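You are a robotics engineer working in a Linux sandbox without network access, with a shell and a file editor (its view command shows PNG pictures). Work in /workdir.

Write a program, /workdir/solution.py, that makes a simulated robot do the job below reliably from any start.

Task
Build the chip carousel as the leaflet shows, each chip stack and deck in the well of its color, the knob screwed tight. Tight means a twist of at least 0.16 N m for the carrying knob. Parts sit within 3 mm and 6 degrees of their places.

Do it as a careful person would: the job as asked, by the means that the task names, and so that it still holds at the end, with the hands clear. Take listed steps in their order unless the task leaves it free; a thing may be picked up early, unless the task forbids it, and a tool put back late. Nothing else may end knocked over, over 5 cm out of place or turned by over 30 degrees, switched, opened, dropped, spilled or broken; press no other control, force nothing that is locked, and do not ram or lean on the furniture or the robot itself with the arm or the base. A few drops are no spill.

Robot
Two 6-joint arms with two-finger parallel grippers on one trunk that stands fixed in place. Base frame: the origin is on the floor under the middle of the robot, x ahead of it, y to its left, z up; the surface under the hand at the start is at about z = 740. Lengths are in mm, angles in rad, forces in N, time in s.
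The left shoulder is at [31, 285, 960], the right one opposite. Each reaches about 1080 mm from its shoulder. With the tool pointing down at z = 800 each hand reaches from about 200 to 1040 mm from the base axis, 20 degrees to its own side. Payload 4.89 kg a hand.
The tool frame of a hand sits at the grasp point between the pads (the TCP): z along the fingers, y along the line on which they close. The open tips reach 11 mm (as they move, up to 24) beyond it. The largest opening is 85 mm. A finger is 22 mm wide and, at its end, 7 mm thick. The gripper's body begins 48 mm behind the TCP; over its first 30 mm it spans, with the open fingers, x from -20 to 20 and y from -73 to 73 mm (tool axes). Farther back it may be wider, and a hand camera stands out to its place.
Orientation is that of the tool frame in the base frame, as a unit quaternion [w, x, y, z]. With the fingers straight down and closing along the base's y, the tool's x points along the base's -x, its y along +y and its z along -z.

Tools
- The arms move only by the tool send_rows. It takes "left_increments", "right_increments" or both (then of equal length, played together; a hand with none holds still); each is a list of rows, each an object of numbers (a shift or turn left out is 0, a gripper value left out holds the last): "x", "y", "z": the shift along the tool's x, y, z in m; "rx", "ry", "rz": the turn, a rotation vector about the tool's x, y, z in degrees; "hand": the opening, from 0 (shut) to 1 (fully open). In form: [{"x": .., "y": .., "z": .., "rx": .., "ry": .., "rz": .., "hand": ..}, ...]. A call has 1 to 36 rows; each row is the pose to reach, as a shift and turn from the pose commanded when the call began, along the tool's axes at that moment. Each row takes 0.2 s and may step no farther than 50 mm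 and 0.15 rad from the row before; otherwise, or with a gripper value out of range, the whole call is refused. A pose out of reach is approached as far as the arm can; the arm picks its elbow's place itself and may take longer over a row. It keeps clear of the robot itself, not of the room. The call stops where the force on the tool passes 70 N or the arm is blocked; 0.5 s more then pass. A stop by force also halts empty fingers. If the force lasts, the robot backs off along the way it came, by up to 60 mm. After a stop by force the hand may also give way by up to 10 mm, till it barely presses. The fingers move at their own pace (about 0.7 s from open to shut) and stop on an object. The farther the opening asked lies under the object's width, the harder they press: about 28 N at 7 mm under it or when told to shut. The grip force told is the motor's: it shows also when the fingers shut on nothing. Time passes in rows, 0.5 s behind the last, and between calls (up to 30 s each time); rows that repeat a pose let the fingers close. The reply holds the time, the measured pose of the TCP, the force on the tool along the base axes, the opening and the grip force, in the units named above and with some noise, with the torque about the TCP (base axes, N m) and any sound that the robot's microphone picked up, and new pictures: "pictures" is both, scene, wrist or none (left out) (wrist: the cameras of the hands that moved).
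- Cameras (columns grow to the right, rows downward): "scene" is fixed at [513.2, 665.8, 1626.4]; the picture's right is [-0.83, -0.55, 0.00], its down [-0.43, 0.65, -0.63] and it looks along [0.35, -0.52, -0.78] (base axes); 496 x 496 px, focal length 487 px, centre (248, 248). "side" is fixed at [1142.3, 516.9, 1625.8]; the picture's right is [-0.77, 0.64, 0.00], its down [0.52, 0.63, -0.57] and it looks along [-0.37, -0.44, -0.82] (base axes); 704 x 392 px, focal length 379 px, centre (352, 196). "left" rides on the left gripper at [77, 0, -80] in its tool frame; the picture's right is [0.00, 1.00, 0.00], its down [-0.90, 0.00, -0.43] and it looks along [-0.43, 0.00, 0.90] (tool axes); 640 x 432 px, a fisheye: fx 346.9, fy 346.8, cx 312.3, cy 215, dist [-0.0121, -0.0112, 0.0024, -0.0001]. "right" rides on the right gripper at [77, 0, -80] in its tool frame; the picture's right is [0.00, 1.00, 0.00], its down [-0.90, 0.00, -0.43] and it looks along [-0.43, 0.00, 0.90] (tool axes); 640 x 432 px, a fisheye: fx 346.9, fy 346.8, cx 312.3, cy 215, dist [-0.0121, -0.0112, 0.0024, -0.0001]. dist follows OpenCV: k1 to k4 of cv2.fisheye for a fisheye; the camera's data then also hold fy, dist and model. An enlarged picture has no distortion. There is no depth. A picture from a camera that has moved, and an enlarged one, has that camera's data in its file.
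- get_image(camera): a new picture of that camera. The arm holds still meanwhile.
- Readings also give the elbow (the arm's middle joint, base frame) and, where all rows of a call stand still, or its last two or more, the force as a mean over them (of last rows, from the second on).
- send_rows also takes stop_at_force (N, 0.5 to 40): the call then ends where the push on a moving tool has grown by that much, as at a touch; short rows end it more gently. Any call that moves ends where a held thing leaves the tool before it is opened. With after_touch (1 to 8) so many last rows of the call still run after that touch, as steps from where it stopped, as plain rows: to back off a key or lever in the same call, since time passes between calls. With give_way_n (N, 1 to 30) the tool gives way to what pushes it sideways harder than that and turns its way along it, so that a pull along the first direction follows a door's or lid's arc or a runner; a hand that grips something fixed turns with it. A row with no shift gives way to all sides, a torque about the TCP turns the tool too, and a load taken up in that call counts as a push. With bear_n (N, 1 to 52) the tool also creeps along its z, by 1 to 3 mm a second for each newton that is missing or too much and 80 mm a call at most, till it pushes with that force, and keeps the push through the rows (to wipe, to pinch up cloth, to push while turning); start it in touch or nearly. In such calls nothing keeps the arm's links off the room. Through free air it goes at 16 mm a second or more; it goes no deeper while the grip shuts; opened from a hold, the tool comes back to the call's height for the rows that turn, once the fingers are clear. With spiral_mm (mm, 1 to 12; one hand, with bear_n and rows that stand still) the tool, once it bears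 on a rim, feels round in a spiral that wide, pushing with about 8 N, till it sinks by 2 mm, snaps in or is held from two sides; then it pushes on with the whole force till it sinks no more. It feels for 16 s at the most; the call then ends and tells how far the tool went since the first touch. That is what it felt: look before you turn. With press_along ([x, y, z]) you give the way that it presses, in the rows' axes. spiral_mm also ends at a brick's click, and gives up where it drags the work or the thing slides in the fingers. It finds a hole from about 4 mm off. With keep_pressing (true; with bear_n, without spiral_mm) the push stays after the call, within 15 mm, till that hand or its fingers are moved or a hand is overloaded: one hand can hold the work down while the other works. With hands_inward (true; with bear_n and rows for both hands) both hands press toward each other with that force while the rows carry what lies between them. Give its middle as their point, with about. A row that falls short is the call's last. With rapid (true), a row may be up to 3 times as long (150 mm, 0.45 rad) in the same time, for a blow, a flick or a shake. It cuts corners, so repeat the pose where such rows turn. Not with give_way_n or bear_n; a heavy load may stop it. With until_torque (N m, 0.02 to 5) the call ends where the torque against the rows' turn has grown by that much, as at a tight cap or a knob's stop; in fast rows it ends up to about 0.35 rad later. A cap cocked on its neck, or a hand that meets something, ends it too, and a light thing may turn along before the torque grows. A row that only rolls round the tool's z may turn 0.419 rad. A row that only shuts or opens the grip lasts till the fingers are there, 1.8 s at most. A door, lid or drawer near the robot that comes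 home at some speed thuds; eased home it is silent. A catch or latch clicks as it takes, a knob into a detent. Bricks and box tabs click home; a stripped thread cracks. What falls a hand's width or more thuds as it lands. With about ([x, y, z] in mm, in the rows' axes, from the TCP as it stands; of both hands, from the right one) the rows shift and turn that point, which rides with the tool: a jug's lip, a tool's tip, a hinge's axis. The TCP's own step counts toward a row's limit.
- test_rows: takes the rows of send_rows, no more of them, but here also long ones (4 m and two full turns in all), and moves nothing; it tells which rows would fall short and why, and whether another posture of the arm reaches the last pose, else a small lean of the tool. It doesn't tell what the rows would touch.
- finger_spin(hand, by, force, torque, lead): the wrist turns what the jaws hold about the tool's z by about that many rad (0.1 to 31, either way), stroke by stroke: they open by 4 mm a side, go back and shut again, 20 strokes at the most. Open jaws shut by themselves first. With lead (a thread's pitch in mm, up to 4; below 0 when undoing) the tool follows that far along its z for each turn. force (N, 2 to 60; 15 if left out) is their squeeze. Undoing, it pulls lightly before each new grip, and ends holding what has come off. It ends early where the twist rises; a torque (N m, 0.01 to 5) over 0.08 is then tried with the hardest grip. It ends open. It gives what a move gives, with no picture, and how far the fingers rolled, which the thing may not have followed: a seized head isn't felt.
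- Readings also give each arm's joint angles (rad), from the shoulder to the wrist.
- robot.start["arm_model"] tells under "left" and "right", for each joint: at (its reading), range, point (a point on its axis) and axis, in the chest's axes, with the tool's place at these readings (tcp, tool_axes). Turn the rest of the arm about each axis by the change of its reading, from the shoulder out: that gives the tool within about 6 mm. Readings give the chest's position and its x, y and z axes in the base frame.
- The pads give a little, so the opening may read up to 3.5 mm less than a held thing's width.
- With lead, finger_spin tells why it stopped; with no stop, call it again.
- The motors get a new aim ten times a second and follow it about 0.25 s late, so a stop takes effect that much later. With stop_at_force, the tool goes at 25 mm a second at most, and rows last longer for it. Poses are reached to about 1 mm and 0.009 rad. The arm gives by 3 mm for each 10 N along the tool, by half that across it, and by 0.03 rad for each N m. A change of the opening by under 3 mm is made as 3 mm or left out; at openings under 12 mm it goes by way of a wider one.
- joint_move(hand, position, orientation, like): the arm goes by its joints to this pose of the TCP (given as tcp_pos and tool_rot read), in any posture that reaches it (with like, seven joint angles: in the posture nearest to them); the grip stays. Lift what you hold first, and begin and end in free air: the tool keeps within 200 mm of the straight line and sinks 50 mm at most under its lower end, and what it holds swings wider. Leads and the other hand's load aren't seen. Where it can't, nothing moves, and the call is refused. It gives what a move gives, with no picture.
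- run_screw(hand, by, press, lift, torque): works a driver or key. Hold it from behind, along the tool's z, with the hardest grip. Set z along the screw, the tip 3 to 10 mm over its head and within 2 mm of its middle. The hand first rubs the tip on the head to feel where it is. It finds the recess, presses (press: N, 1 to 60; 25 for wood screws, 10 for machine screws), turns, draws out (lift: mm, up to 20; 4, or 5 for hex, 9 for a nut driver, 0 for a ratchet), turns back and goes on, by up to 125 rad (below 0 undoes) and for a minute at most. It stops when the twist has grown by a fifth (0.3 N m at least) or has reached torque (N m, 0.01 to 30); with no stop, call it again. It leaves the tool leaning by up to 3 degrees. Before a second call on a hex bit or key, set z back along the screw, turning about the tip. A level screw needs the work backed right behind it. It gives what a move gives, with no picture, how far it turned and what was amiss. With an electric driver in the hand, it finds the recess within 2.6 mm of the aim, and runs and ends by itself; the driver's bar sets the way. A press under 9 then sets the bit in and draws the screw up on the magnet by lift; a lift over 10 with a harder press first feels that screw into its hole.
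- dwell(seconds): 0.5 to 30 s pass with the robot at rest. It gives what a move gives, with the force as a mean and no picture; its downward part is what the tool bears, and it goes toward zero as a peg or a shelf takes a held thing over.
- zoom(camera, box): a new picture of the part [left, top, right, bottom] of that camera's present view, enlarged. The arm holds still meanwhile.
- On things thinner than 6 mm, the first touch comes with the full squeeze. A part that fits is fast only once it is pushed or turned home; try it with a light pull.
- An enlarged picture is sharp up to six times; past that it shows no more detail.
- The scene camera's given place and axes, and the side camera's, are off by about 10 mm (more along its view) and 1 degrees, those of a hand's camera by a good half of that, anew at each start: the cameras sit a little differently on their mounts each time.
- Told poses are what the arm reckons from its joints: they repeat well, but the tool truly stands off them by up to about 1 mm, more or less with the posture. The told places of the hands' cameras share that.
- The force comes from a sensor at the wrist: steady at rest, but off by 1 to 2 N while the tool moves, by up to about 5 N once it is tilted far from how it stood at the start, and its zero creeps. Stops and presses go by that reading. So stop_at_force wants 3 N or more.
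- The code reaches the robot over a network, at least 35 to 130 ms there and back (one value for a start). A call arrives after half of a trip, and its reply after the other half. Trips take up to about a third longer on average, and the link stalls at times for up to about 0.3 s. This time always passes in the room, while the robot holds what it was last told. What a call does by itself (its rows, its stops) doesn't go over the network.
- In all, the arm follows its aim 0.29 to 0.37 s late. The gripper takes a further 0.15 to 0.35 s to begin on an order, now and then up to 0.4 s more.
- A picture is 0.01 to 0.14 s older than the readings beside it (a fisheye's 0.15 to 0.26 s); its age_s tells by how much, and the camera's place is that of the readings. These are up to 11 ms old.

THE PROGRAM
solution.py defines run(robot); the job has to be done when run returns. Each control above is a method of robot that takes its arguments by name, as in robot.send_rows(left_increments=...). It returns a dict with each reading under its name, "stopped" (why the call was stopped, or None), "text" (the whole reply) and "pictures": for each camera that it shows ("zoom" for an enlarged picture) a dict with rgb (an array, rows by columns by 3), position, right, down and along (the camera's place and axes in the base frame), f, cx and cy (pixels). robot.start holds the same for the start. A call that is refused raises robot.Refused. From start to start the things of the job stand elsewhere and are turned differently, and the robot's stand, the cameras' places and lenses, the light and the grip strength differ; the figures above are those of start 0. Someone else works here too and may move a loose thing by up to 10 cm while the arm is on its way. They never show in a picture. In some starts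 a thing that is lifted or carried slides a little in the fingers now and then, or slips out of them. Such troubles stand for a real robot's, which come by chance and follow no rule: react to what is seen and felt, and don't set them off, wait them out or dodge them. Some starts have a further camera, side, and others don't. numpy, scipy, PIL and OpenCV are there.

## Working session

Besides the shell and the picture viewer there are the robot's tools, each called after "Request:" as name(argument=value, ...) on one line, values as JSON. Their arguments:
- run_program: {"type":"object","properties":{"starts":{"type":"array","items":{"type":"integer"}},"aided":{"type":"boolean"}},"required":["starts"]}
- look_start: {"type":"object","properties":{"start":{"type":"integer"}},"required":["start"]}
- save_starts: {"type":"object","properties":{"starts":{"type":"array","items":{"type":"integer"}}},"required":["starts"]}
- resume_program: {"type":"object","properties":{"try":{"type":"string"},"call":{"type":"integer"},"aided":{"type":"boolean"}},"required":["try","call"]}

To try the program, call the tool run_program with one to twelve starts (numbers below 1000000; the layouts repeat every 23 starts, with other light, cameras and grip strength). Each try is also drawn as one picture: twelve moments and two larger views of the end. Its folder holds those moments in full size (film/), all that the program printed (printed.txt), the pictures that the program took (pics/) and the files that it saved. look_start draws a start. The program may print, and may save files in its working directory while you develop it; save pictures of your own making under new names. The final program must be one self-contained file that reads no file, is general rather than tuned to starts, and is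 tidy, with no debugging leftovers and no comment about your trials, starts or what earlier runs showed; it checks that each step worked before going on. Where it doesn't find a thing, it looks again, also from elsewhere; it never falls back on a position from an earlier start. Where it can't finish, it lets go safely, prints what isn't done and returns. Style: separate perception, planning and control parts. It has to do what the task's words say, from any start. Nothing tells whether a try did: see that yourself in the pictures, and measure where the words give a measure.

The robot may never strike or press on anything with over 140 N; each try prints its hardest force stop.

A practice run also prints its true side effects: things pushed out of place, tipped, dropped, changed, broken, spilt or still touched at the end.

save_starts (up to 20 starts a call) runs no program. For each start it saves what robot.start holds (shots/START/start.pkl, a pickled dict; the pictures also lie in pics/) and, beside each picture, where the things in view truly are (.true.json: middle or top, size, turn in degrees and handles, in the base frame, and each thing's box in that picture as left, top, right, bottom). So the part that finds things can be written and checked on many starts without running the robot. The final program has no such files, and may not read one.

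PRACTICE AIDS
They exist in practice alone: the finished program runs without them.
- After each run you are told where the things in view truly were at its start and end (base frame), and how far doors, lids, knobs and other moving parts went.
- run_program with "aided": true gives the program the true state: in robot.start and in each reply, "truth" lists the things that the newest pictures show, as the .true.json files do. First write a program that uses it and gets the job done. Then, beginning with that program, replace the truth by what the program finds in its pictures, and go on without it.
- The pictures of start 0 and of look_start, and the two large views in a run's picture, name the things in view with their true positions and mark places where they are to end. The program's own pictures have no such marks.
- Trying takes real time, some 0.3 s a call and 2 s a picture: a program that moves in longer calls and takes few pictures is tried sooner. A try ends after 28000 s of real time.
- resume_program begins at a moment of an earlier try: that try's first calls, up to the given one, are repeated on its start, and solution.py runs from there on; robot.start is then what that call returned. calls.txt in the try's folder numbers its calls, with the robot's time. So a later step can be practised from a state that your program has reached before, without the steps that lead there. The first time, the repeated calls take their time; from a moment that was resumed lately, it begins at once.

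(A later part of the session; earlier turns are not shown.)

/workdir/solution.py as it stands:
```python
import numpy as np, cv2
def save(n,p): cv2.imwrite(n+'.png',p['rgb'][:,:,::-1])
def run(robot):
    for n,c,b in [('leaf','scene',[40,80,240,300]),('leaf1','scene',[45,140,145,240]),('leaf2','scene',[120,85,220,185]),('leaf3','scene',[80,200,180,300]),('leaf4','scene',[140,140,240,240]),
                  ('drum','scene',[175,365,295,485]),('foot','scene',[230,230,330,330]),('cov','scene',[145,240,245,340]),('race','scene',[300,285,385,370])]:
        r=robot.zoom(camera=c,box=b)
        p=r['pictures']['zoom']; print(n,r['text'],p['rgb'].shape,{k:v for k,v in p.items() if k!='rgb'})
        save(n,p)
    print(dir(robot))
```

```bash
cd /workdir; mkdir -p dev; cat > dev/base.py <<'E'
import math, pickle
import numpy as np, cv2
from scipy.spatial.transform import Rotation
np.set_printoptions(precision=3,suppress=True,linewidth=200)
UP=np.array([0.,0,1])
def rot(v): return Rotation.from_rotvec(v).as_matrix()
def rv(R): return Rotation.from_matrix(R).as_rotvec()
def pose(R,p):
    T=np.eye(4); T[:3,:3]=R; T[:3,3]=p; return T
DOWN=np.diag([-1.,1,-1])
def down(yaw=0,tilt=0,roll=0):
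    "yaw about z; tilt>0 points the fingers away from the camera side"
    return rot([0,0,yaw])@rot([0,-tilt,0])@DOWN@rot([0,0,roll])
class Bot:
    def __init__(s,robot): s.r=robot; s.last=robot.start; s.n=0; s.log=[]
    def T(s,h):
        q=s.last[h+'_tool_rot']; return pose(Rotation.from_quat([*q[1:],q[0]]).as_matrix(),s.last[h+'_tcp_pos'])
    def call(s,name,show=False,**k):
        r=getattr(s.r,name)(**k)
        if 'left_tcp_pos' in r or 'right_tcp_pos' in r: s.last={**s.last,**r}
        if show: print(name,{a:b for a,b in k.items() if 'incre' not in a},'\n',r['text'])
        return r
    def rows(s,h,Ts,hand=None,show=False,**k):
        T0=s.T(h); out=[]
        for T in Ts:
            D=np.linalg.inv(T0)@T; v=np.degrees(rv(D[:3,:3])); t=D[:3,3]/1000
            d=dict(x=t[0],y=t[1],z=t[2],rx=v[0],ry=v[1],rz=v[2]); d={a:float(b) for a,b in d.items()}
            if hand is not None: d['hand']=hand
            out.append(d)
        return s.call('send_rows',show=show,**{h+'_increments':out},**k)
    def go(s,h,T,step=45,astep=.14,**k):
        while True:
            T0=s.T(h); v=rv(T0[:3,:3].T@T[:3,:3]); d=T[:3,3]-T0[:3,3]
            n=max(1,math.ceil(max(np.linalg.norm(d)/step,np.linalg.norm(v)/astep)))
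            Ts=[pose(T0[:3,:3]@rot(v*i/n),T0[:3,3]+d*i/n) for i in range(1,n+1)]
            r=s.rows(h,Ts[:36],**k)
            if n<=36 or r['stopped']: return r
    def grip(s,h,w,**k): return s.call('send_rows',**{h+'_increments':[{'hand':w/85}]},**k)
    def keep(s,name,p):
        s.log.append((name,p,{h:s.T(h) for h in('left','right')})); cv2.imwrite(name+'.png',p['rgb'][:,:,::-1])
    def pic(s,c,name):
        r=s.call('get_image',camera=c); p=r['pictures'][c]; s.keep(name,p); return p
    def zoom(s,c,box,name):
        r=s.call('zoom',camera=c,box=[int(b) for b in box]); p=r['pictures']['zoom']; s.keep(name,p); return p
    def dump(s): pickle.dump(s.log,open('log.pkl','wb'))
def cam_pose(p): return pose(np.array([p['right'],p['down'],p['along']]).T,p['position'])
def project(p,X,C=None):
    C=cam_pose(p) if C is None else C
    Y=(np.asarray(X,float)-C[:3,3])@C[:3,:3]
    if p.get('model')=='fisheye':
        r=np.hypot(Y[...,0],Y[...,1])+1e-9; th=np.arctan2(r,Y[...,2]); k=p['dist']; t2=th*th
        d=th*(1+t2*(k[0]+t2*(k[1]+t2*(k[2]+t2*k[3]))))/r
    else: d=1/Y[...,2]
    return np.stack([p['cx']+p['f']*d*Y[...,0],p['cy']+p.get('fy',p['f'])*d*Y[...,1]],-1)
CAM=pose(np.array([[0,1,0],[-.9028,0,-.43],[-.43,0,.9028]]).T,[77,0,-80])
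def look_pose(X,dist,yaw,lean):
    "camera axis through X, leaning by lean from the vertical"
    R=down(yaw,lean-math.asin(.43)); C=R@CAM[:3,:3]
    return pose(R,np.array(X)-dist*C[:,2]-R@CAM[:3,3])
E
cat dev/base.py - > solution.py <<'E'
def run(robot):
    b=Bot(robot)
    r=b.go('right',pose(down(),[450,-450,1100]),show=True)
    print(r.keys())
    def shot(name,X,dist,yaw,lean,half):
        r=b.go('left',look_pose(X,dist,yaw,lean),pictures='wrist')
        if r['stopped']: print(r['text'])
        p=r['pictures']['left']; b.keep(name,p)
        print(name,b.T('left')[:3,3],look_pose(X,dist,yaw,lean)[:3,3],(np.linalg.inv(b.T('left'))@cam_pose(p))[:3].ravel())
        u,v=project(p,X); w=half/dist*347
        z=b.zoom('left',[u-w*1.48,v-w,u+w*1.48,v+w],name+'z')
        print({k:v for k,v in z.items() if k!='rgb'},z['rgb'].shape)
    for i,(yaw,lean) in enumerate([(0,0),(0,.5),(1.5,.5),(2.6,.4),(1.5,0),(0,.2),(-1.5,.4)]):
        shot(f'drum{i}',[709,412,780],330,yaw,lean,110)
    for i,(yaw,lean) in enumerate([(0,0.1),(0,.6),(-1.5,.5),(-2.6,.4),(-1.5,0.1)]):
        shot(f'foot{i}',[805,100,800],360,yaw,lean,110)
    for i,(yaw,lean) in enumerate([(-1.5,.6),(0,.6),(0,.2)]):
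        shot(f'tip{i}',[805,100,890],220,yaw,lean,25)
    b.go('left',look_pose([591,155,750],400,0,0))
    for i,(yaw,lean) in enumerate([(0,0.),(0,.5),(1.5,.3)]):
        shot(f'race{i}',[591,155,750],230,yaw,lean,35)
    b.go('left',look_pose([591,155,750],400,0,0))
    b.go('left',look_pose([850,280,750],400,0,0.3))
    for i,(yaw,lean) in enumerate([(0,0.3),(0,.6),(-1,.5)]):
        shot(f'cover{i}',[936,280,750],260,yaw,lean,65)
    b.go('left',look_pose([850,280,750],400,0,0.3))
    for i,(yaw,lean) in enumerate([(0,0.5),(-1,.6)]):
        shot(f'knob{i}',[954,123,750],380,yaw,lean,36)
    # gripper shape
    b.go('left',pose(down(),[600,150,1050]))
    b.go('right',look_pose([600,150,1130],450,math.pi/2,1.3))
    print(b.last['text'])
    p=b.pic('right','g0'); u,v=project(p,[600,150,1130]); b.zoom('right',[u-190,v-128,u+190,v+128],'g0z')
    b.go('left',pose(down(math.pi/2),[600,150,1050]))
    b.zoom('right',[u-190,v-128,u+190,v+128],'g1z')
    u,v=project(p,[600,150,1090])
    for w in (85,60,45,30,0):
        b.grip('left',w,show=(w==45)); b.zoom('right',[u-104,v-70,u+104,v+70],f'g{w}w'); b.pic('left',f'f{w}')
    b.dump()
E
```

```text
(no output)
```

Request:
run_program(starts=[0])

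```text
start 0: the program ran to its end; ended at 83 s after 72 calls; force stops 0; side effects: none; picture: runs/004_start0/film.png
truly, at the start (base frame, mm): carousel foot middle [805.0, 100.0, 818.0], turned -90.0 degrees; ball race middle [591.0, 155.0, 745.0], turned 1.0 degrees; chip stack middle [602.0, -98.0, 760.0], turned 26.0 degrees; chip stack middle [633.0, 2.0, 760.0], turned 173.0 degrees; chip stack middle [726.0, -221.0, 760.0], turned -70.0 degrees; chip stack middle [668.0, 127.0, 760.0], turned -154.0 degrees; chip stack middle [749.0, -97.0, 760.0], turned 146.0 degrees; chip stack middle [930.0, -158.0, 760.0], turned -159.0 degrees; card deck middle [912.0, -56.0, 785.0], turned 61.0 degrees; card deck middle [932.0, -282.0, 785.0], turned -145.0 degrees; chip drum middle [709.0, 412.0, 790.0], turned 149.0 degrees; deck cover middle [936.0, 280.0, 748.0], turned -77.0 degrees; carrying knob middle [954.0, 123.0, 753.0], turned -128.0 degrees
truly, at the end (base frame, mm): carousel foot middle [805.0, 100.0, 818.0], turned -90.0 degrees; ball race middle [591.0, 155.0, 745.0], turned 1.0 degrees; chip stack middle [602.0, -98.0, 760.0], turned 26.0 degrees; chip stack middle [633.0, 2.0, 760.0], turned 173.0 degrees; chip stack middle [726.0, -221.0, 760.0], turned -70.0 degrees; chip stack middle [668.0, 127.0, 760.0], turned -154.0 degrees; chip stack middle [749.0, -97.0, 760.0], turned 146.0 degrees; chip stack middle [930.0, -158.0, 760.0], turned -159.0 degrees; card deck middle [912.0, -56.0, 785.0], turned 61.0 degrees; card deck middle [932.0, -282.0, 785.0], turned -145.0 degrees; chip drum middle [709.0, 412.0, 790.0], turned 149.0 degrees; deck cover middle [936.0, 280.0, 748.0], turned -77.0 degrees; carrying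 knob middle [954.0, 123.0, 753.0], turned -128.0 degrees
_s': 0.178} (640, 640, 3)
knob0 [ 853.4  123.2 1008. ] [ 853.139  123.    1007.865] [ -0.002  -0.903  -0.43   76.934   1.     -0.001  -0.002  -0.205   0.002  -0.43    0.903 -78.304]
{'position': array([ 772.6,  123. , 1082. ]), 'right': array([ 0.004,  1.   , -0.   ]), 'down': array([ 0.879, -0.003,  0.477]), 'along': array([ 0.477, -0.002, -0.879]), 'f': 2266.6, 'cx': 318.8, 'cy': 313.2, 'age_s': 0.167} (640, 640, 3)
knob1 [885.6 229.1 996.2] [885.867 229.11  996.508] [ -0.002  -0.903  -0.43   76.931   1.     -0.002  -0.003   0.491   0.001  -0.43    0.903 -78.688]
{'position': array([ 837.8,  303.8, 1061.2]), 'right': array([0.843, 0.538, 0.003]), 'down': array([ 0.44 , -0.692,  0.572]), 'along': array([ 0.309, -0.482, -0.82 ]), 'f': 2266.6, 'cx': 324.9, 'cy': 333.0, 'age_s': 0.175} (640, 640, 3)
time: 72.3
left_tcp_pos: [600.6, 150.5, 1051.2]
left_tool_rot: [-0.003, -0.001, 1.0, 0.002]
left_wrist_force: [0.0, 0.1, 0.0]
left_wrist_torque: [-0.01, 0.0, -0.01]
left_gripper_width: 85.1
left_grasp_force: 0.0
left_joint angles: [0.241, 0.253, 0.0, 1.517, 1.765, 1.573, 0.243]
left_elbow: [162.2, 388.0, 1370.9]
right_tcp_pos: [599.5, -172.6, 1256.3]
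right_tool_rot: [-0.293, 0.643, -0.643, -0.293]
right_wrist_force: [0.4, 1.8, 1.3]
right_wrist_torque: [-0.23, 0.03, 0.0]
right_gripper_width: 85.1
right_grasp_force: 0.0
right_joint angles: [-0.131, 0.091, 0.0, 1.361, 1.302, 0.724, -1.768]
right_elbow: [99.0, -417.9, 1382.8]
right joints allow a turn about the tool's z of: [4.712, -1.222]
chest position: [0.0, 0.1, 960.0]
chest axes: [[1.0, 0.0001, 0.0], [-0.0001, 1.0, -0.0001], [0.0, 0.0001, 1.0]]
send_rows {} 
 time: 79.9
left_tcp_pos: [599.9, 149.1, 1050.4]
left_tool_rot: [0.0, -0.706, 0.708, -0.001]
left_wrist_force: [-0.2, 0.8, 0.5]
left_mean force: [-0.05, 0.92, 0.15]
left_wrist_torque: [-0.12, -0.02, -0.01]
left_gripper_width: 45.1
left_grasp_force: 0.0
left_joint angles: [0.241, 0.25, 0.0, 1.525, 1.777, 1.569, 1.808]
left_elbow: [159.9, 388.0, 1371.9]
right_tcp_pos: [599.2, -172.9, 1256.3]
right_tool_rot: [0.294, -0.643, 0.643, 0.295]
right_wrist_force: [0.2, 1.6, 1.4]
right_mean force: [0.22, 1.79, 1.39]
right_wrist_torque: [-0.23, 0.01, -0.02]
right_gripper_width: 85.1
right_grasp_force: 0.0
right_joint angles: [-0.131, 0.091, 0.0, 1.363, 1.302, 0.723, -1.768]
right_elbow: [99.0, -417.9, 1382.8]
left joints allow a turn about the tool's z of: [4.712, -1.222]
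chest position: [-0.1, 0.0, 960.0]
chest axes: [[1.0, 0.0, 0.0], [0.0, 1.0, 0.0], [0.0, 0.0, 1.0]]
```

```bash
cd /workdir; grep -E "^(drum|foot|tip|race|cover|knob)" runs/004_start0/printed.txt | cut -c1-200; cat > dev/mont.py <<'E'
import sys,cv2,numpy as np
def mont(files,cols,out='/workdir/tmp/a.png',h=None,gamma=1):
    ims=[cv2.imread(f) if isinstance(f,str) else f for f in files]
    if h: ims=[cv2.resize(i,(round(i.shape[1]*h/i.shape[0]),h),interpolation=cv2.INTER_AREA) for i in ims]
    H=max(i.shape[0] for i in ims); W=max(i.shape[1] for i in ims)
    rows=-(-len(ims)//cols); M=np.zeros((rows*H,cols*W,3),np.uint8)
    for k,i in enumerate(ims): M[k//cols*H:k//cols*H+i.shape[0],k%cols*W:k%cols*W+i.shape[1]]=i
    if gamma!=1: M=(255*(M/255.)**gamma).astype(np.uint8)
    cv2.imwrite(out,M)
if __name__=='__main__':
    mont(sys.argv[4:],int(sys.argv[1]),h=int(sys.argv[2]) or None,gamma=float(sys.argv[3]))
E
cd runs/004_start0; python3 ../../dev/mont.py 3 0 0.8 drum0.png drum0z.png drum1z.png foot1z.png tip0z.png race1z.png cover1z.png knob0z.png foot0.png
```

```text
drum0 [ 743.3  412.7 1004.1] [ 744.114  412.    1004.655] [ -0.001  -0.904  -0.428  75.688   1.     -0.     -0.001  -0.1     0.001  -0.428   0.904 -78.837]
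drum1 [632.1 411.8 994.3] [632.11  412.    993.988] [ -0.001  -0.903  -0.429  77.069   1.     -0.001  -0.     -0.253  -0.     -0.429   0.903 -78.698]
drum2 [703.9 334.7 993.9] [703.561 335.302 993.988] [ -0.001  -0.902  -0.431  77.156   1.     -0.001   0.001  -0.203  -0.001  -0.431   0.902 -78.678]
drum3 [ 756.4  383.9 1000.2] [ 756.251  383.574 1000.595] [ -0.002  -0.903  -0.431  77.272   1.     -0.001  -0.001  -0.002   0.     -0.431   0.903 -78.742]
drum4 [ 711.8  447.2 1004.6] [ 711.484  447.026 1004.655] [ -0.002  -0.902  -0.431  76.67    1.     -0.002   0.001  -0.274  -0.002  -0.431   0.902 -78.319]
drum5 [ 698.3  411.5 1007.2] [ 698.782  412.    1007.153] [ -0.003  -0.903  -0.429  76.253   1.     -0.002  -0.002  -0.008   0.001  -0.429   0.903 -78.796]
drum6 [ 705.7  467.6 1000.2] [ 705.099  467.005 1000.595] [  0.     -0.902  -0.431  76.404   1.      0.     -0.      0.028   0.     -0.431   0.902 -78.719]
foot0 [ 794.7  167.7 1046.7] [ 814.515  100.    1056.888] [ -0.001  -0.903  -0.43   76.284   1.     -0.001  -0.     -0.393  -0.     -0.43    0.903 -78.814]
foot1 [ 689.5  100.5 1030. ] [ 690.192  100.    1030.002] [ -0.001  -0.904  -0.428  76.862   1.     -0.     -0.002  -0.32    0.001  -0.428   0.904 -78.914]
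foot2 [ 798.7  191.  1040.7] [ 798.544  191.044 1040.314] [ -0.002  -0.902  -0.431  76.881   1.     -0.002  -0.001   0.142   0.     -0.431   0.902 -78.513]
foot3 [ 861.8  133.5 1047.3] [ 862.262  134.449 1048.226] [ -0.     -0.903  -0.43   77.068   1.     -0.001   0.      0.193  -0.     -0.43    0.903 -78.85 ]
foot4 [ 804.4   92.  1056.1] [ 805.673   90.509 1056.888] [ -0.001  -0.903  -0.43   76.281   1.     -0.001   0.      0.267  -0.001  -0.43    0.903 -79.106]
tip0 [ 803.4  134.9 1005.2] [ 802.471  135.669 1004.459] [ -0.002  -0.902  -0.432  77.229   1.     -0.001  -0.002   0.346   0.001  -0.432   0.902 -78.623]
tip1 [ 769.    99.6 1004.9] [ 769.241  100.    1004.459] [ -0.002  -0.903  -0.43   76.739   1.     -0.001  -0.002   0.      0.001  -0.43    0.903 -78.617]
tip2 [ 812.8  100.3 1008.9] [ 816.636  100.    1009.349] [ -0.001  -0.903  -0.43   76.27    1.     -0.001  -0.001  -0.37    0.001  -0.43    0.903 -78.934]
race0 [625.9 155.  874. ] [626.115 155.    874.658] [ -0.001  -0.904  -0.428  76.139   1.     -0.001  -0.      0.062  -0.     -0.428   0.904 -79.063]
race1 [561.7 154.9 876.5] [562.052 155.    876.232] [ -0.001  -0.903  -0.43   76.873   1.     -0.     -0.002   0.121   0.002  -0.43    0.903 -78.563]
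race2 [590.7 151.5 879.2] [590.767 151.716 879.467] [ -0.001  -0.903  -0.429  76.782   1.     -0.001   0.001  -0.374  -0.002  -0.429   0.903 -78.669]
cover0 [914.1 280.1 916.9] [923.842 280.    908.126] [ -0.001  -0.903  -0.431  76.52    1.     -0.001  -0.001   0.167   0.001  -0.431   0.903 -78.415]
cover1 [878.  280.4 897.2] [877.655 280.    897.471] [ -0.002  -0.902  -0.431  77.122   1.     -0.002  -0.     -0.023  -0.001  -0.431   0.902 -78.55 ]
cover2 [912.2 316.  903.1] [912.588 316.461 902.559] [ -0.     -0.903  -0.43   76.863   1.     -0.      0.      0.122  -0.     -0.431   0.903 -78.786]
knob0 [ 853.4  123.2 1008. ] [ 853.139  123.    1007.865] [ -0.002  -0.903  -0.43   76.934   1.     -0.001  -0.002  -0.205   0.002  -0.43    0.903 -78.304]
knob1 [885.6 229.1 996.2] [885.867 229.11  996.508] [ -0.002  -0.903  -0.43   76.931   1.     -0.002  -0.003   0.491   0.001  -0.43    0.903 -78.688]
```

View /workdir/tmp/a.png

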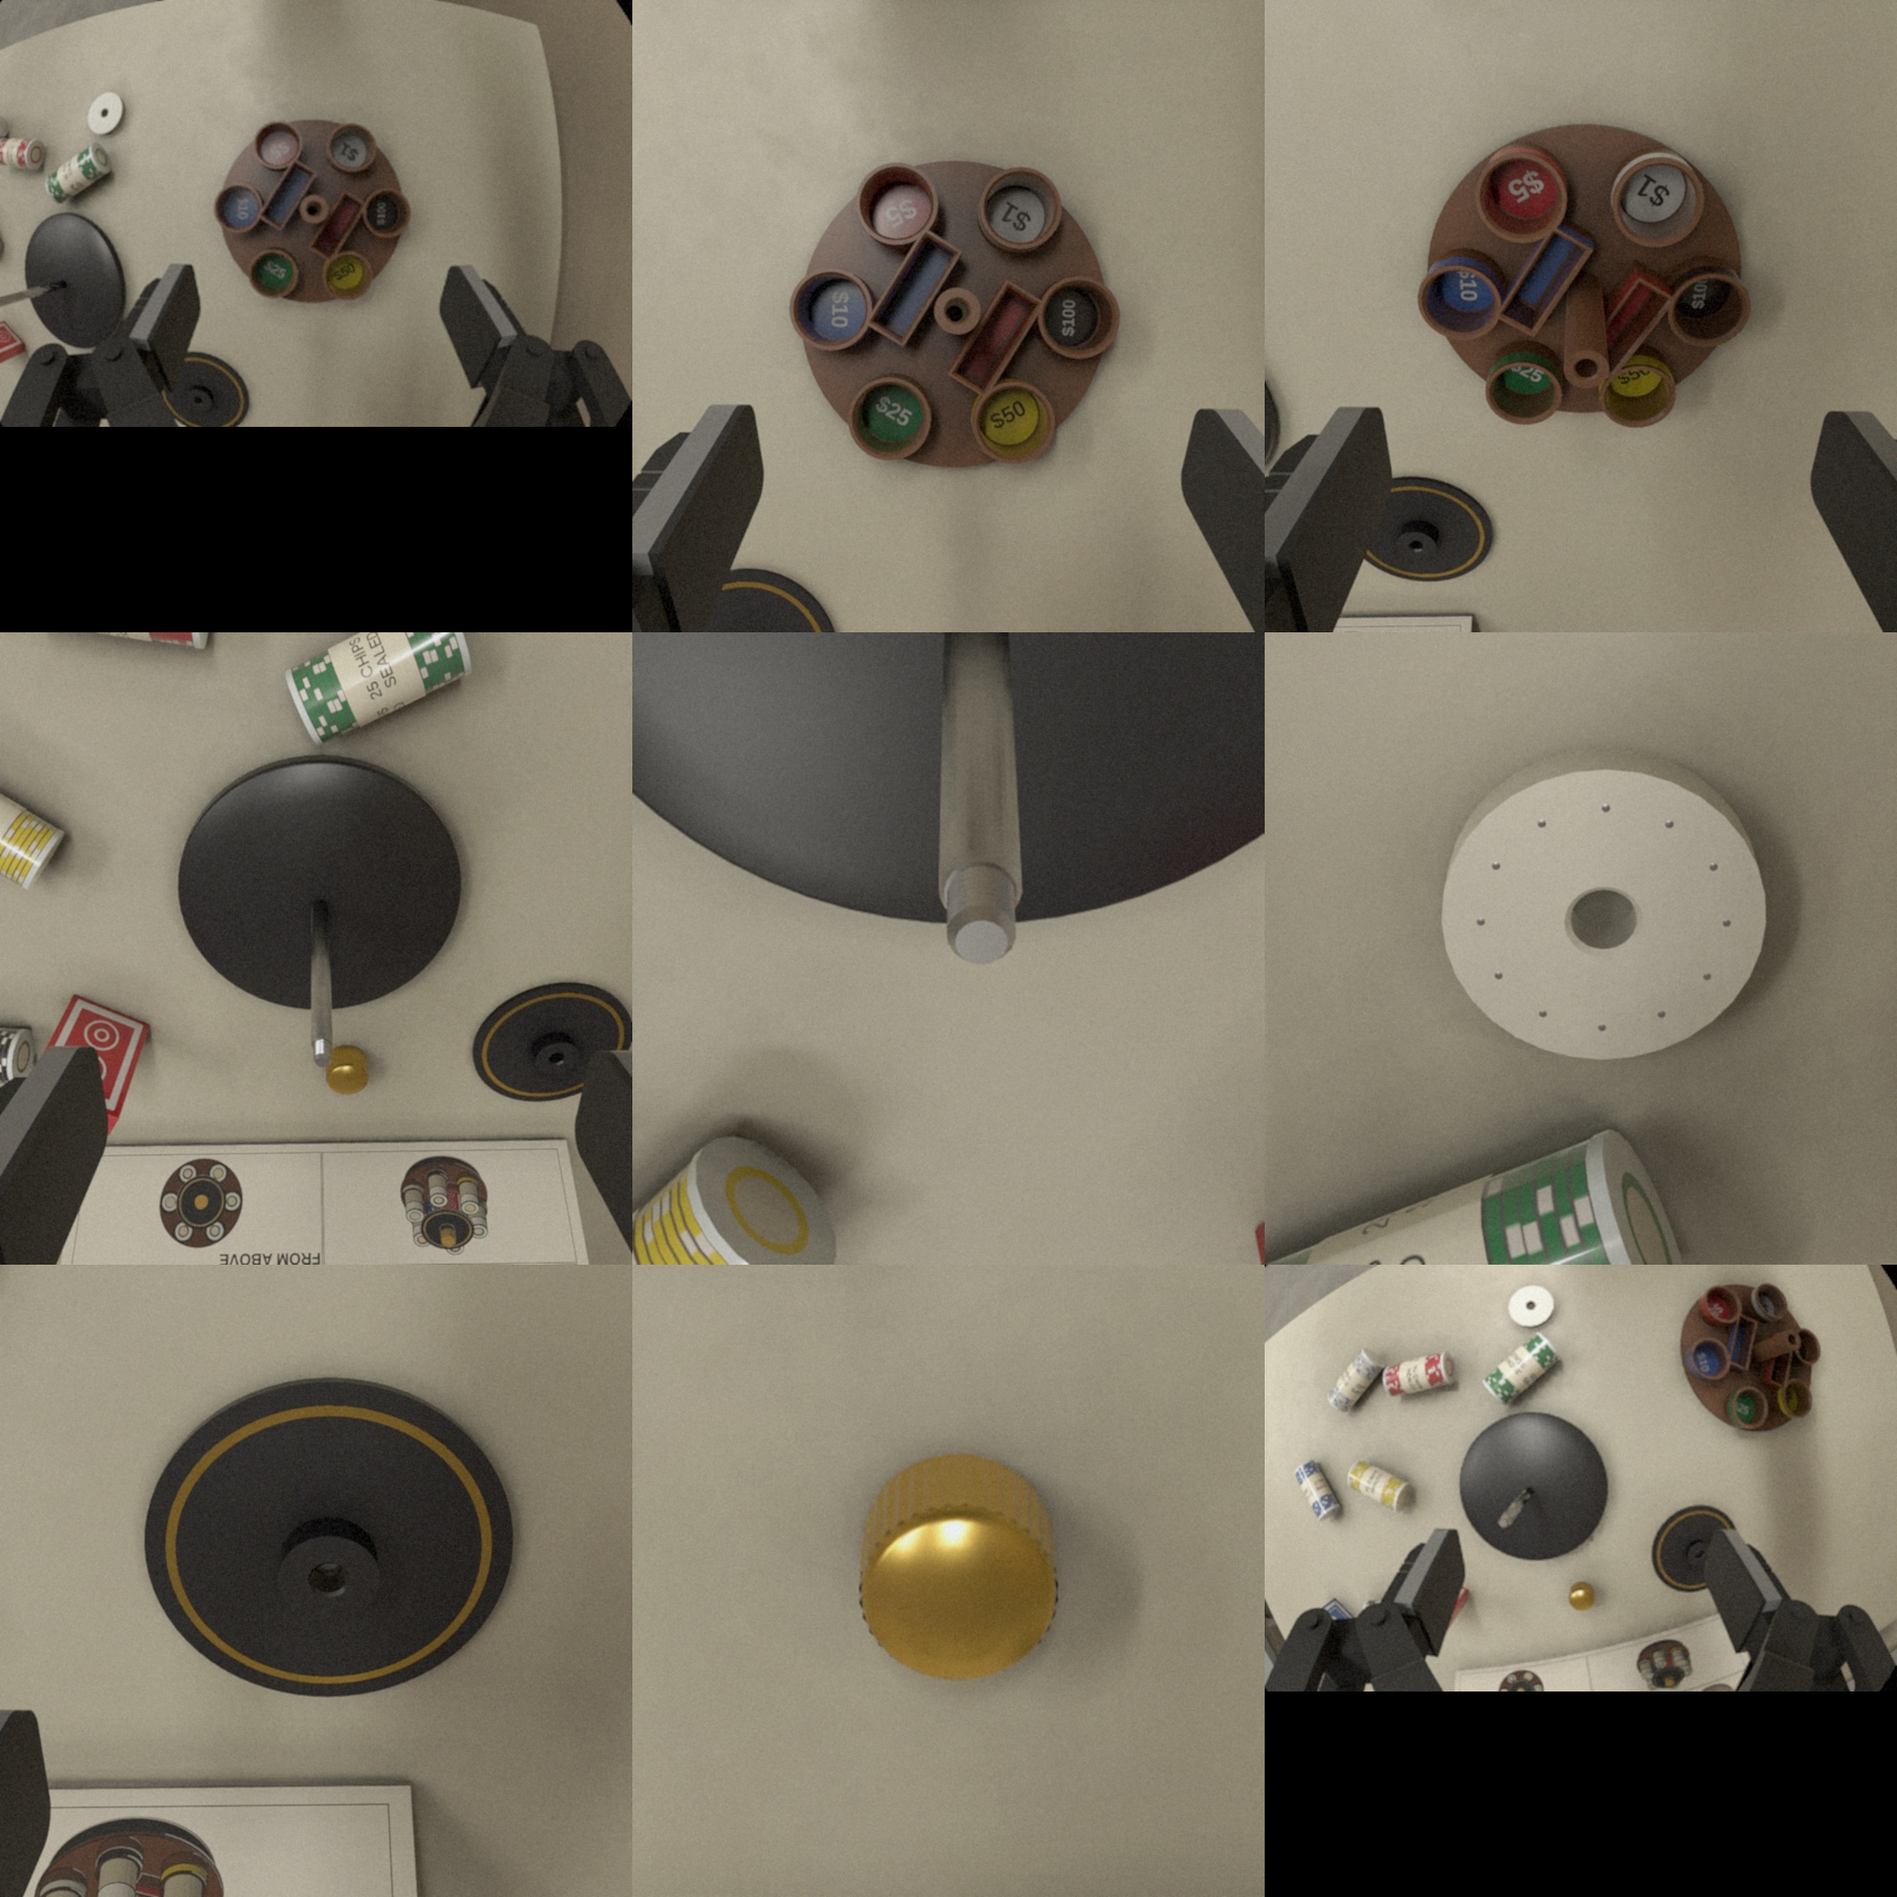

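```bash
cd /workdir/runs/004_start0; python3 ../../dev/mont.py 3 520 0.6 g0z.png g1z.png g85w.png g45w.png g30w.png g0w.png; python3 ../../dev/mont.py 3 520 0.6 g0z.png g1z.png g85w.png g45w.png g30w.png g0w.png; python3 - <<'E'
import sys; sys.path.insert(0,'/workdir/dev')
from mont import mont
mont(['f85.png','f45.png','f30.png','f0.png'],2,out='/workdir/tmp/b.png',gamma=.7)
E
```

```text
(no output)
```

View /workdir/tmp/a.png

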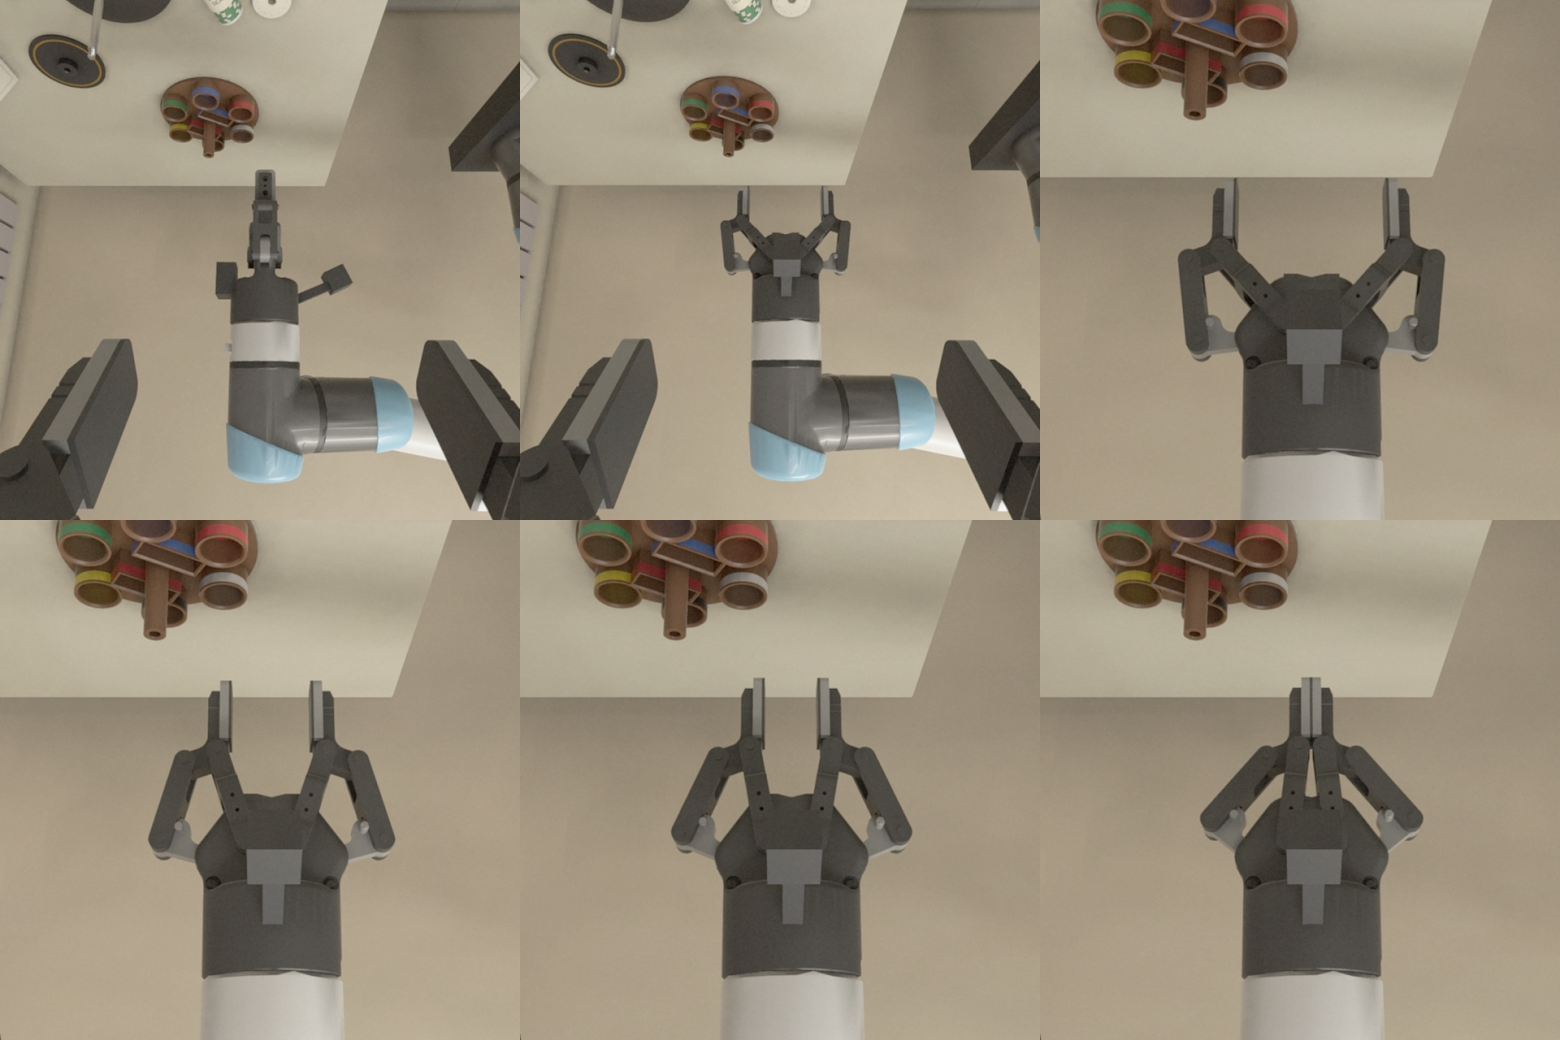

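View /workdir/tmp/b.png

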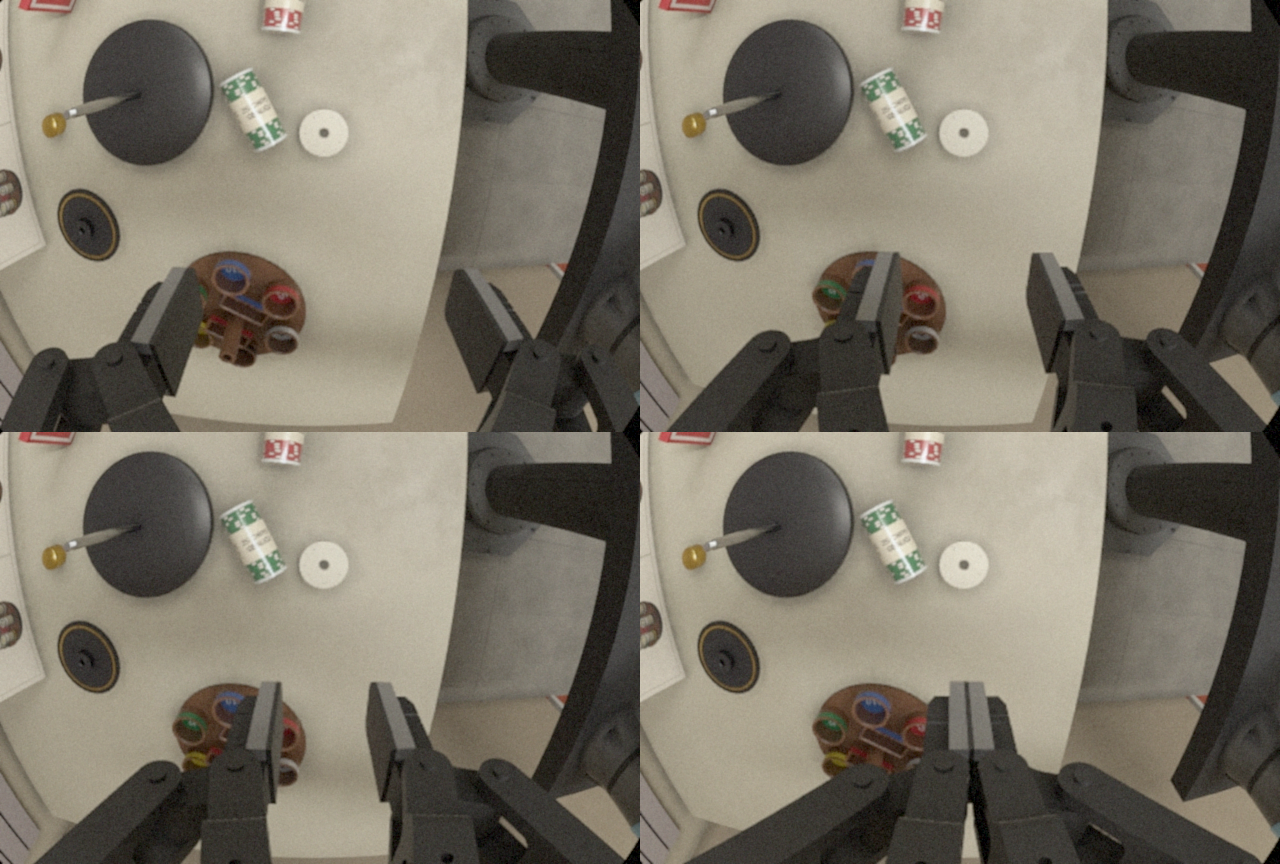

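```bash
cd /workdir; cat > dev/meas.py <<'E'
import sys; sys.path.insert(0,'/workdir/dev')
from base import *
from scipy.optimize import least_squares
from scipy.ndimage import map_coordinates
from mont import mont
def load(f): return {n:(p,T) for n,p,T in pickle.load(open(f,'rb'))}
def corr(p,c): return cam_pose(p)@pose(rot(c[:3]/1000),c[3:6])
def circle(c,r,n=90,a0=0,a1=2*np.pi):
    a=np.linspace(a0,a1,n,endpoint=False); e=np.stack([np.cos(a),np.sin(a),0*a],1); t=np.stack([-np.sin(a),np.cos(a),0*a],1)
    return np.array(c)+r*e,t
def search(p,C,X,t,rng,pol=0,sig=1.0):
    if 'f32' not in p: p['f32']=cv2.GaussianBlur(np.sqrt(p['rgb'].astype(np.float32)),(0,0),sig)
    im=p['f32']; u=project(p,X,C); d=project(p,X+t*.5,C)-u; d/=np.linalg.norm(d,axis=1,keepdims=True); n=np.stack([-d[:,1],d[:,0]],1)
    s=np.arange(-rng-1,rng+1.01,.5)
    P=u[:,None,None]+n[:,None,None]*s[None,:,None,None]+d[:,None,None]*np.arange(-2,3)[None,None,:,None]
    V=cv2.remap(im,(P[...,0]-.5).reshape(len(u),-1).astype(np.float32),(P[...,1]-.5).reshape(len(u),-1).astype(np.float32),cv2.INTER_LINEAR).reshape(*P.shape[:3],3).mean(2)
    G=V[:,2:]-V[:,:-2]; s=s[1:-1]
    g=np.linalg.norm(G,axis=2) if np.isscalar(pol) and pol==0 else G@(np.ones(3)*pol)
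    k=np.clip(g.argmax(1),1,len(s)-2); i=np.arange(len(u)); a,b,c=g[i,k-1],g[i,k],g[i,k+1]
    o=s[k]+.5*np.clip(.5*(a-c)/(a-2*b+c-1e-9),-1,1)
    h,w=im.shape[:2]; ok=(u[:,0]>rng)&(u[:,1]>rng)&(u[:,0]<w-rng)&(u[:,1]<h-rng)&(b>=a)&(b>=c)&(b>.12)
    return u+n*o[:,None],n,ok
def fit(views,curves,x0,free,rngs=(12,6,3,2,2),verbose=True,mm=None):
    """x0: dict of params incl. cam; curves(x,name,C)-> list of (X,t,pol)"""
    x={k:np.array(v,float) for k,v in x0.items()}
    def unpack(v):
        y=dict(x); i=0
        for k in free: n=x[k].size; y[k]=v[i:i+n].reshape(x[k].shape); i+=n
        return y
    for rng in rngs:
        obs={}
        for nme,p in views.items():
            C=corr(p,x['cam']); obs[nme]=[search(p,C,X,t,rng,pol) for X,t,pol in curves(x,nme,C)]
        def res(v,split=False):
            y=unpack(v); out=[]
            for nme,p in views.items():
                C=corr(p,y['cam']); o=[]
                for (X,t,pol),(e,n,ok) in zip(curves(y,nme,C),obs[nme]):
                    o.append((((project(p,X,C)-e)*n).sum(1)*np.linalg.norm(X-C[:3,3],axis=1)/p['f'])[ok])
                out.append(np.concatenate(o) if o else np.zeros(0))
            return out if split else np.concatenate(out)
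        r=least_squares(res,np.concatenate([x[k].ravel() for k in free]),loss='soft_l1',f_scale=.15,max_nfev=15); x=unpack(r.x)
    if verbose:
        print({n:round(float(np.median(abs(o))),2) for n,o in zip(views,res(r.x,True)) if len(o)})
        print({k:x[k] for k in free})
    return x
def draw(p,C,cs,scale=1,gamma=.7):
    im=cv2.resize((255*(p['rgb'][:,:,::-1]/255.)**gamma).astype(np.uint8),None,fx=scale,fy=scale,interpolation=cv2.INTER_CUBIC)
    for c in cs:
        for u in project(p,c[0],C)*scale-.5:
            if abs(u).max()<5000: cv2.circle(im,(int(round(u[0]*16)),int(round(u[1]*16))),12,(0,255,0),-1,cv2.LINE_AA,4)
    return im
def rect(p,C,o,ex,ey,w,h,s,grid=10,gamma=.6):
    a,b=np.meshgrid((np.arange(int((w[1]-w[0])*s)))/s+w[0],(np.arange(int((h[1]-h[0])*s)))/s+h[0])
    u=project(p,np.array(o)+a[...,None]*np.array(ex)+b[...,None]*np.array(ey),C)-.5
    im=cv2.remap(p['rgb'][:,:,::-1],u[...,0].astype(np.float32),u[...,1].astype(np.float32),cv2.INTER_CUBIC)
    im=(255*(im/255.)**gamma).astype(np.uint8); ov=im.copy()
    if grid:
        for v in np.arange(math.ceil(w[0]/grid)*grid,w[1],grid):
            k=int(round((v-w[0])*s)); cv2.line(ov,(k,0),(k,im.shape[0]),(0,255,255),1)
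            if round(v/grid)%2==0: cv2.putText(im,f'{v:g}',(k,12),0,.35,(0,0,255)); cv2.putText(ov,f'{v:g}',(k,12),0,.35,(0,0,255))
        for v in np.arange(math.ceil(h[0]/grid)*grid,h[1],grid):
            k=int(round((v-h[0])*s)); cv2.line(ov,(0,k),(im.shape[1],k),(0,255,255),1)
            if round(v/grid)%2==0: cv2.putText(im,f'{v:g}',(0,k),0,.35,(0,0,255)); cv2.putText(ov,f'{v:g}',(0,k),0,.35,(0,0,255))
    return cv2.addWeighted(im,.75,ov,.25,0)
E
cat > tmp/m1.py <<'E'
import sys; sys.path.insert(0,'/workdir/dev')
from meas import *
L=load('runs/004_start0/log.pkl')
V={n:L[n][0] for n in L if n.endswith('z') and n[:4] in('race','cove','foot','drum')}
def curves(x,n,C):
    out=[]
    if n.startswith('cover') : out+= [(*circle(x['cov'],x['covr'][0]),[1,0,-1]),(*circle(x['cov'],x['covr'][1]),[-1,0,1])]
    if n.startswith('race'): out+=[(*circle(x['race'],x['racer']),0)]
    if n.startswith('foot') or n.startswith('drum'):
        k=n[:4]; c=x[k]; d=C[:2,3]-c[:2]; a=math.atan2(d[1],d[0]); w=math.acos(min(1,95/np.linalg.norm(d))) if 0 else 1.
        if k=='foot' and np.linalg.norm(x0[k][:2]-cam_pose(V[n])[:2,3])>140:
            out+=[(*circle([*c[:2],x['tz']],x['fr'],40,a-.8,a+.8),0),(*circle(c,x['fr'],60,a+1.5,a+2*np.pi-1.5),0)]
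        elif k=='foot': out+=[(*circle(c,x['fr'],90),0)]
        else: out+=[(*circle(x['tube'],x['tuber']),0)]
    return out
x0=dict(cam=np.zeros(6),cov=[936,280,744],covr=[49,52],race=[591,155,750],racer=26,foot=np.array([805,100,752.]),fr=90,tz=740,drum=np.array([709,412,748.]),tube=[709,412,840],tuber=12)
mont([draw(V[n],corr(V[n],x0['cam']),curves(x0,n,cam_pose(V[n]))) for n in ['cover0z','cover2z','race0z','race2z','foot1z','foot3z','drum1z','drum3z']],4,h=480)
E
python3 tmp/m1.py
```

```text
(no output)
```

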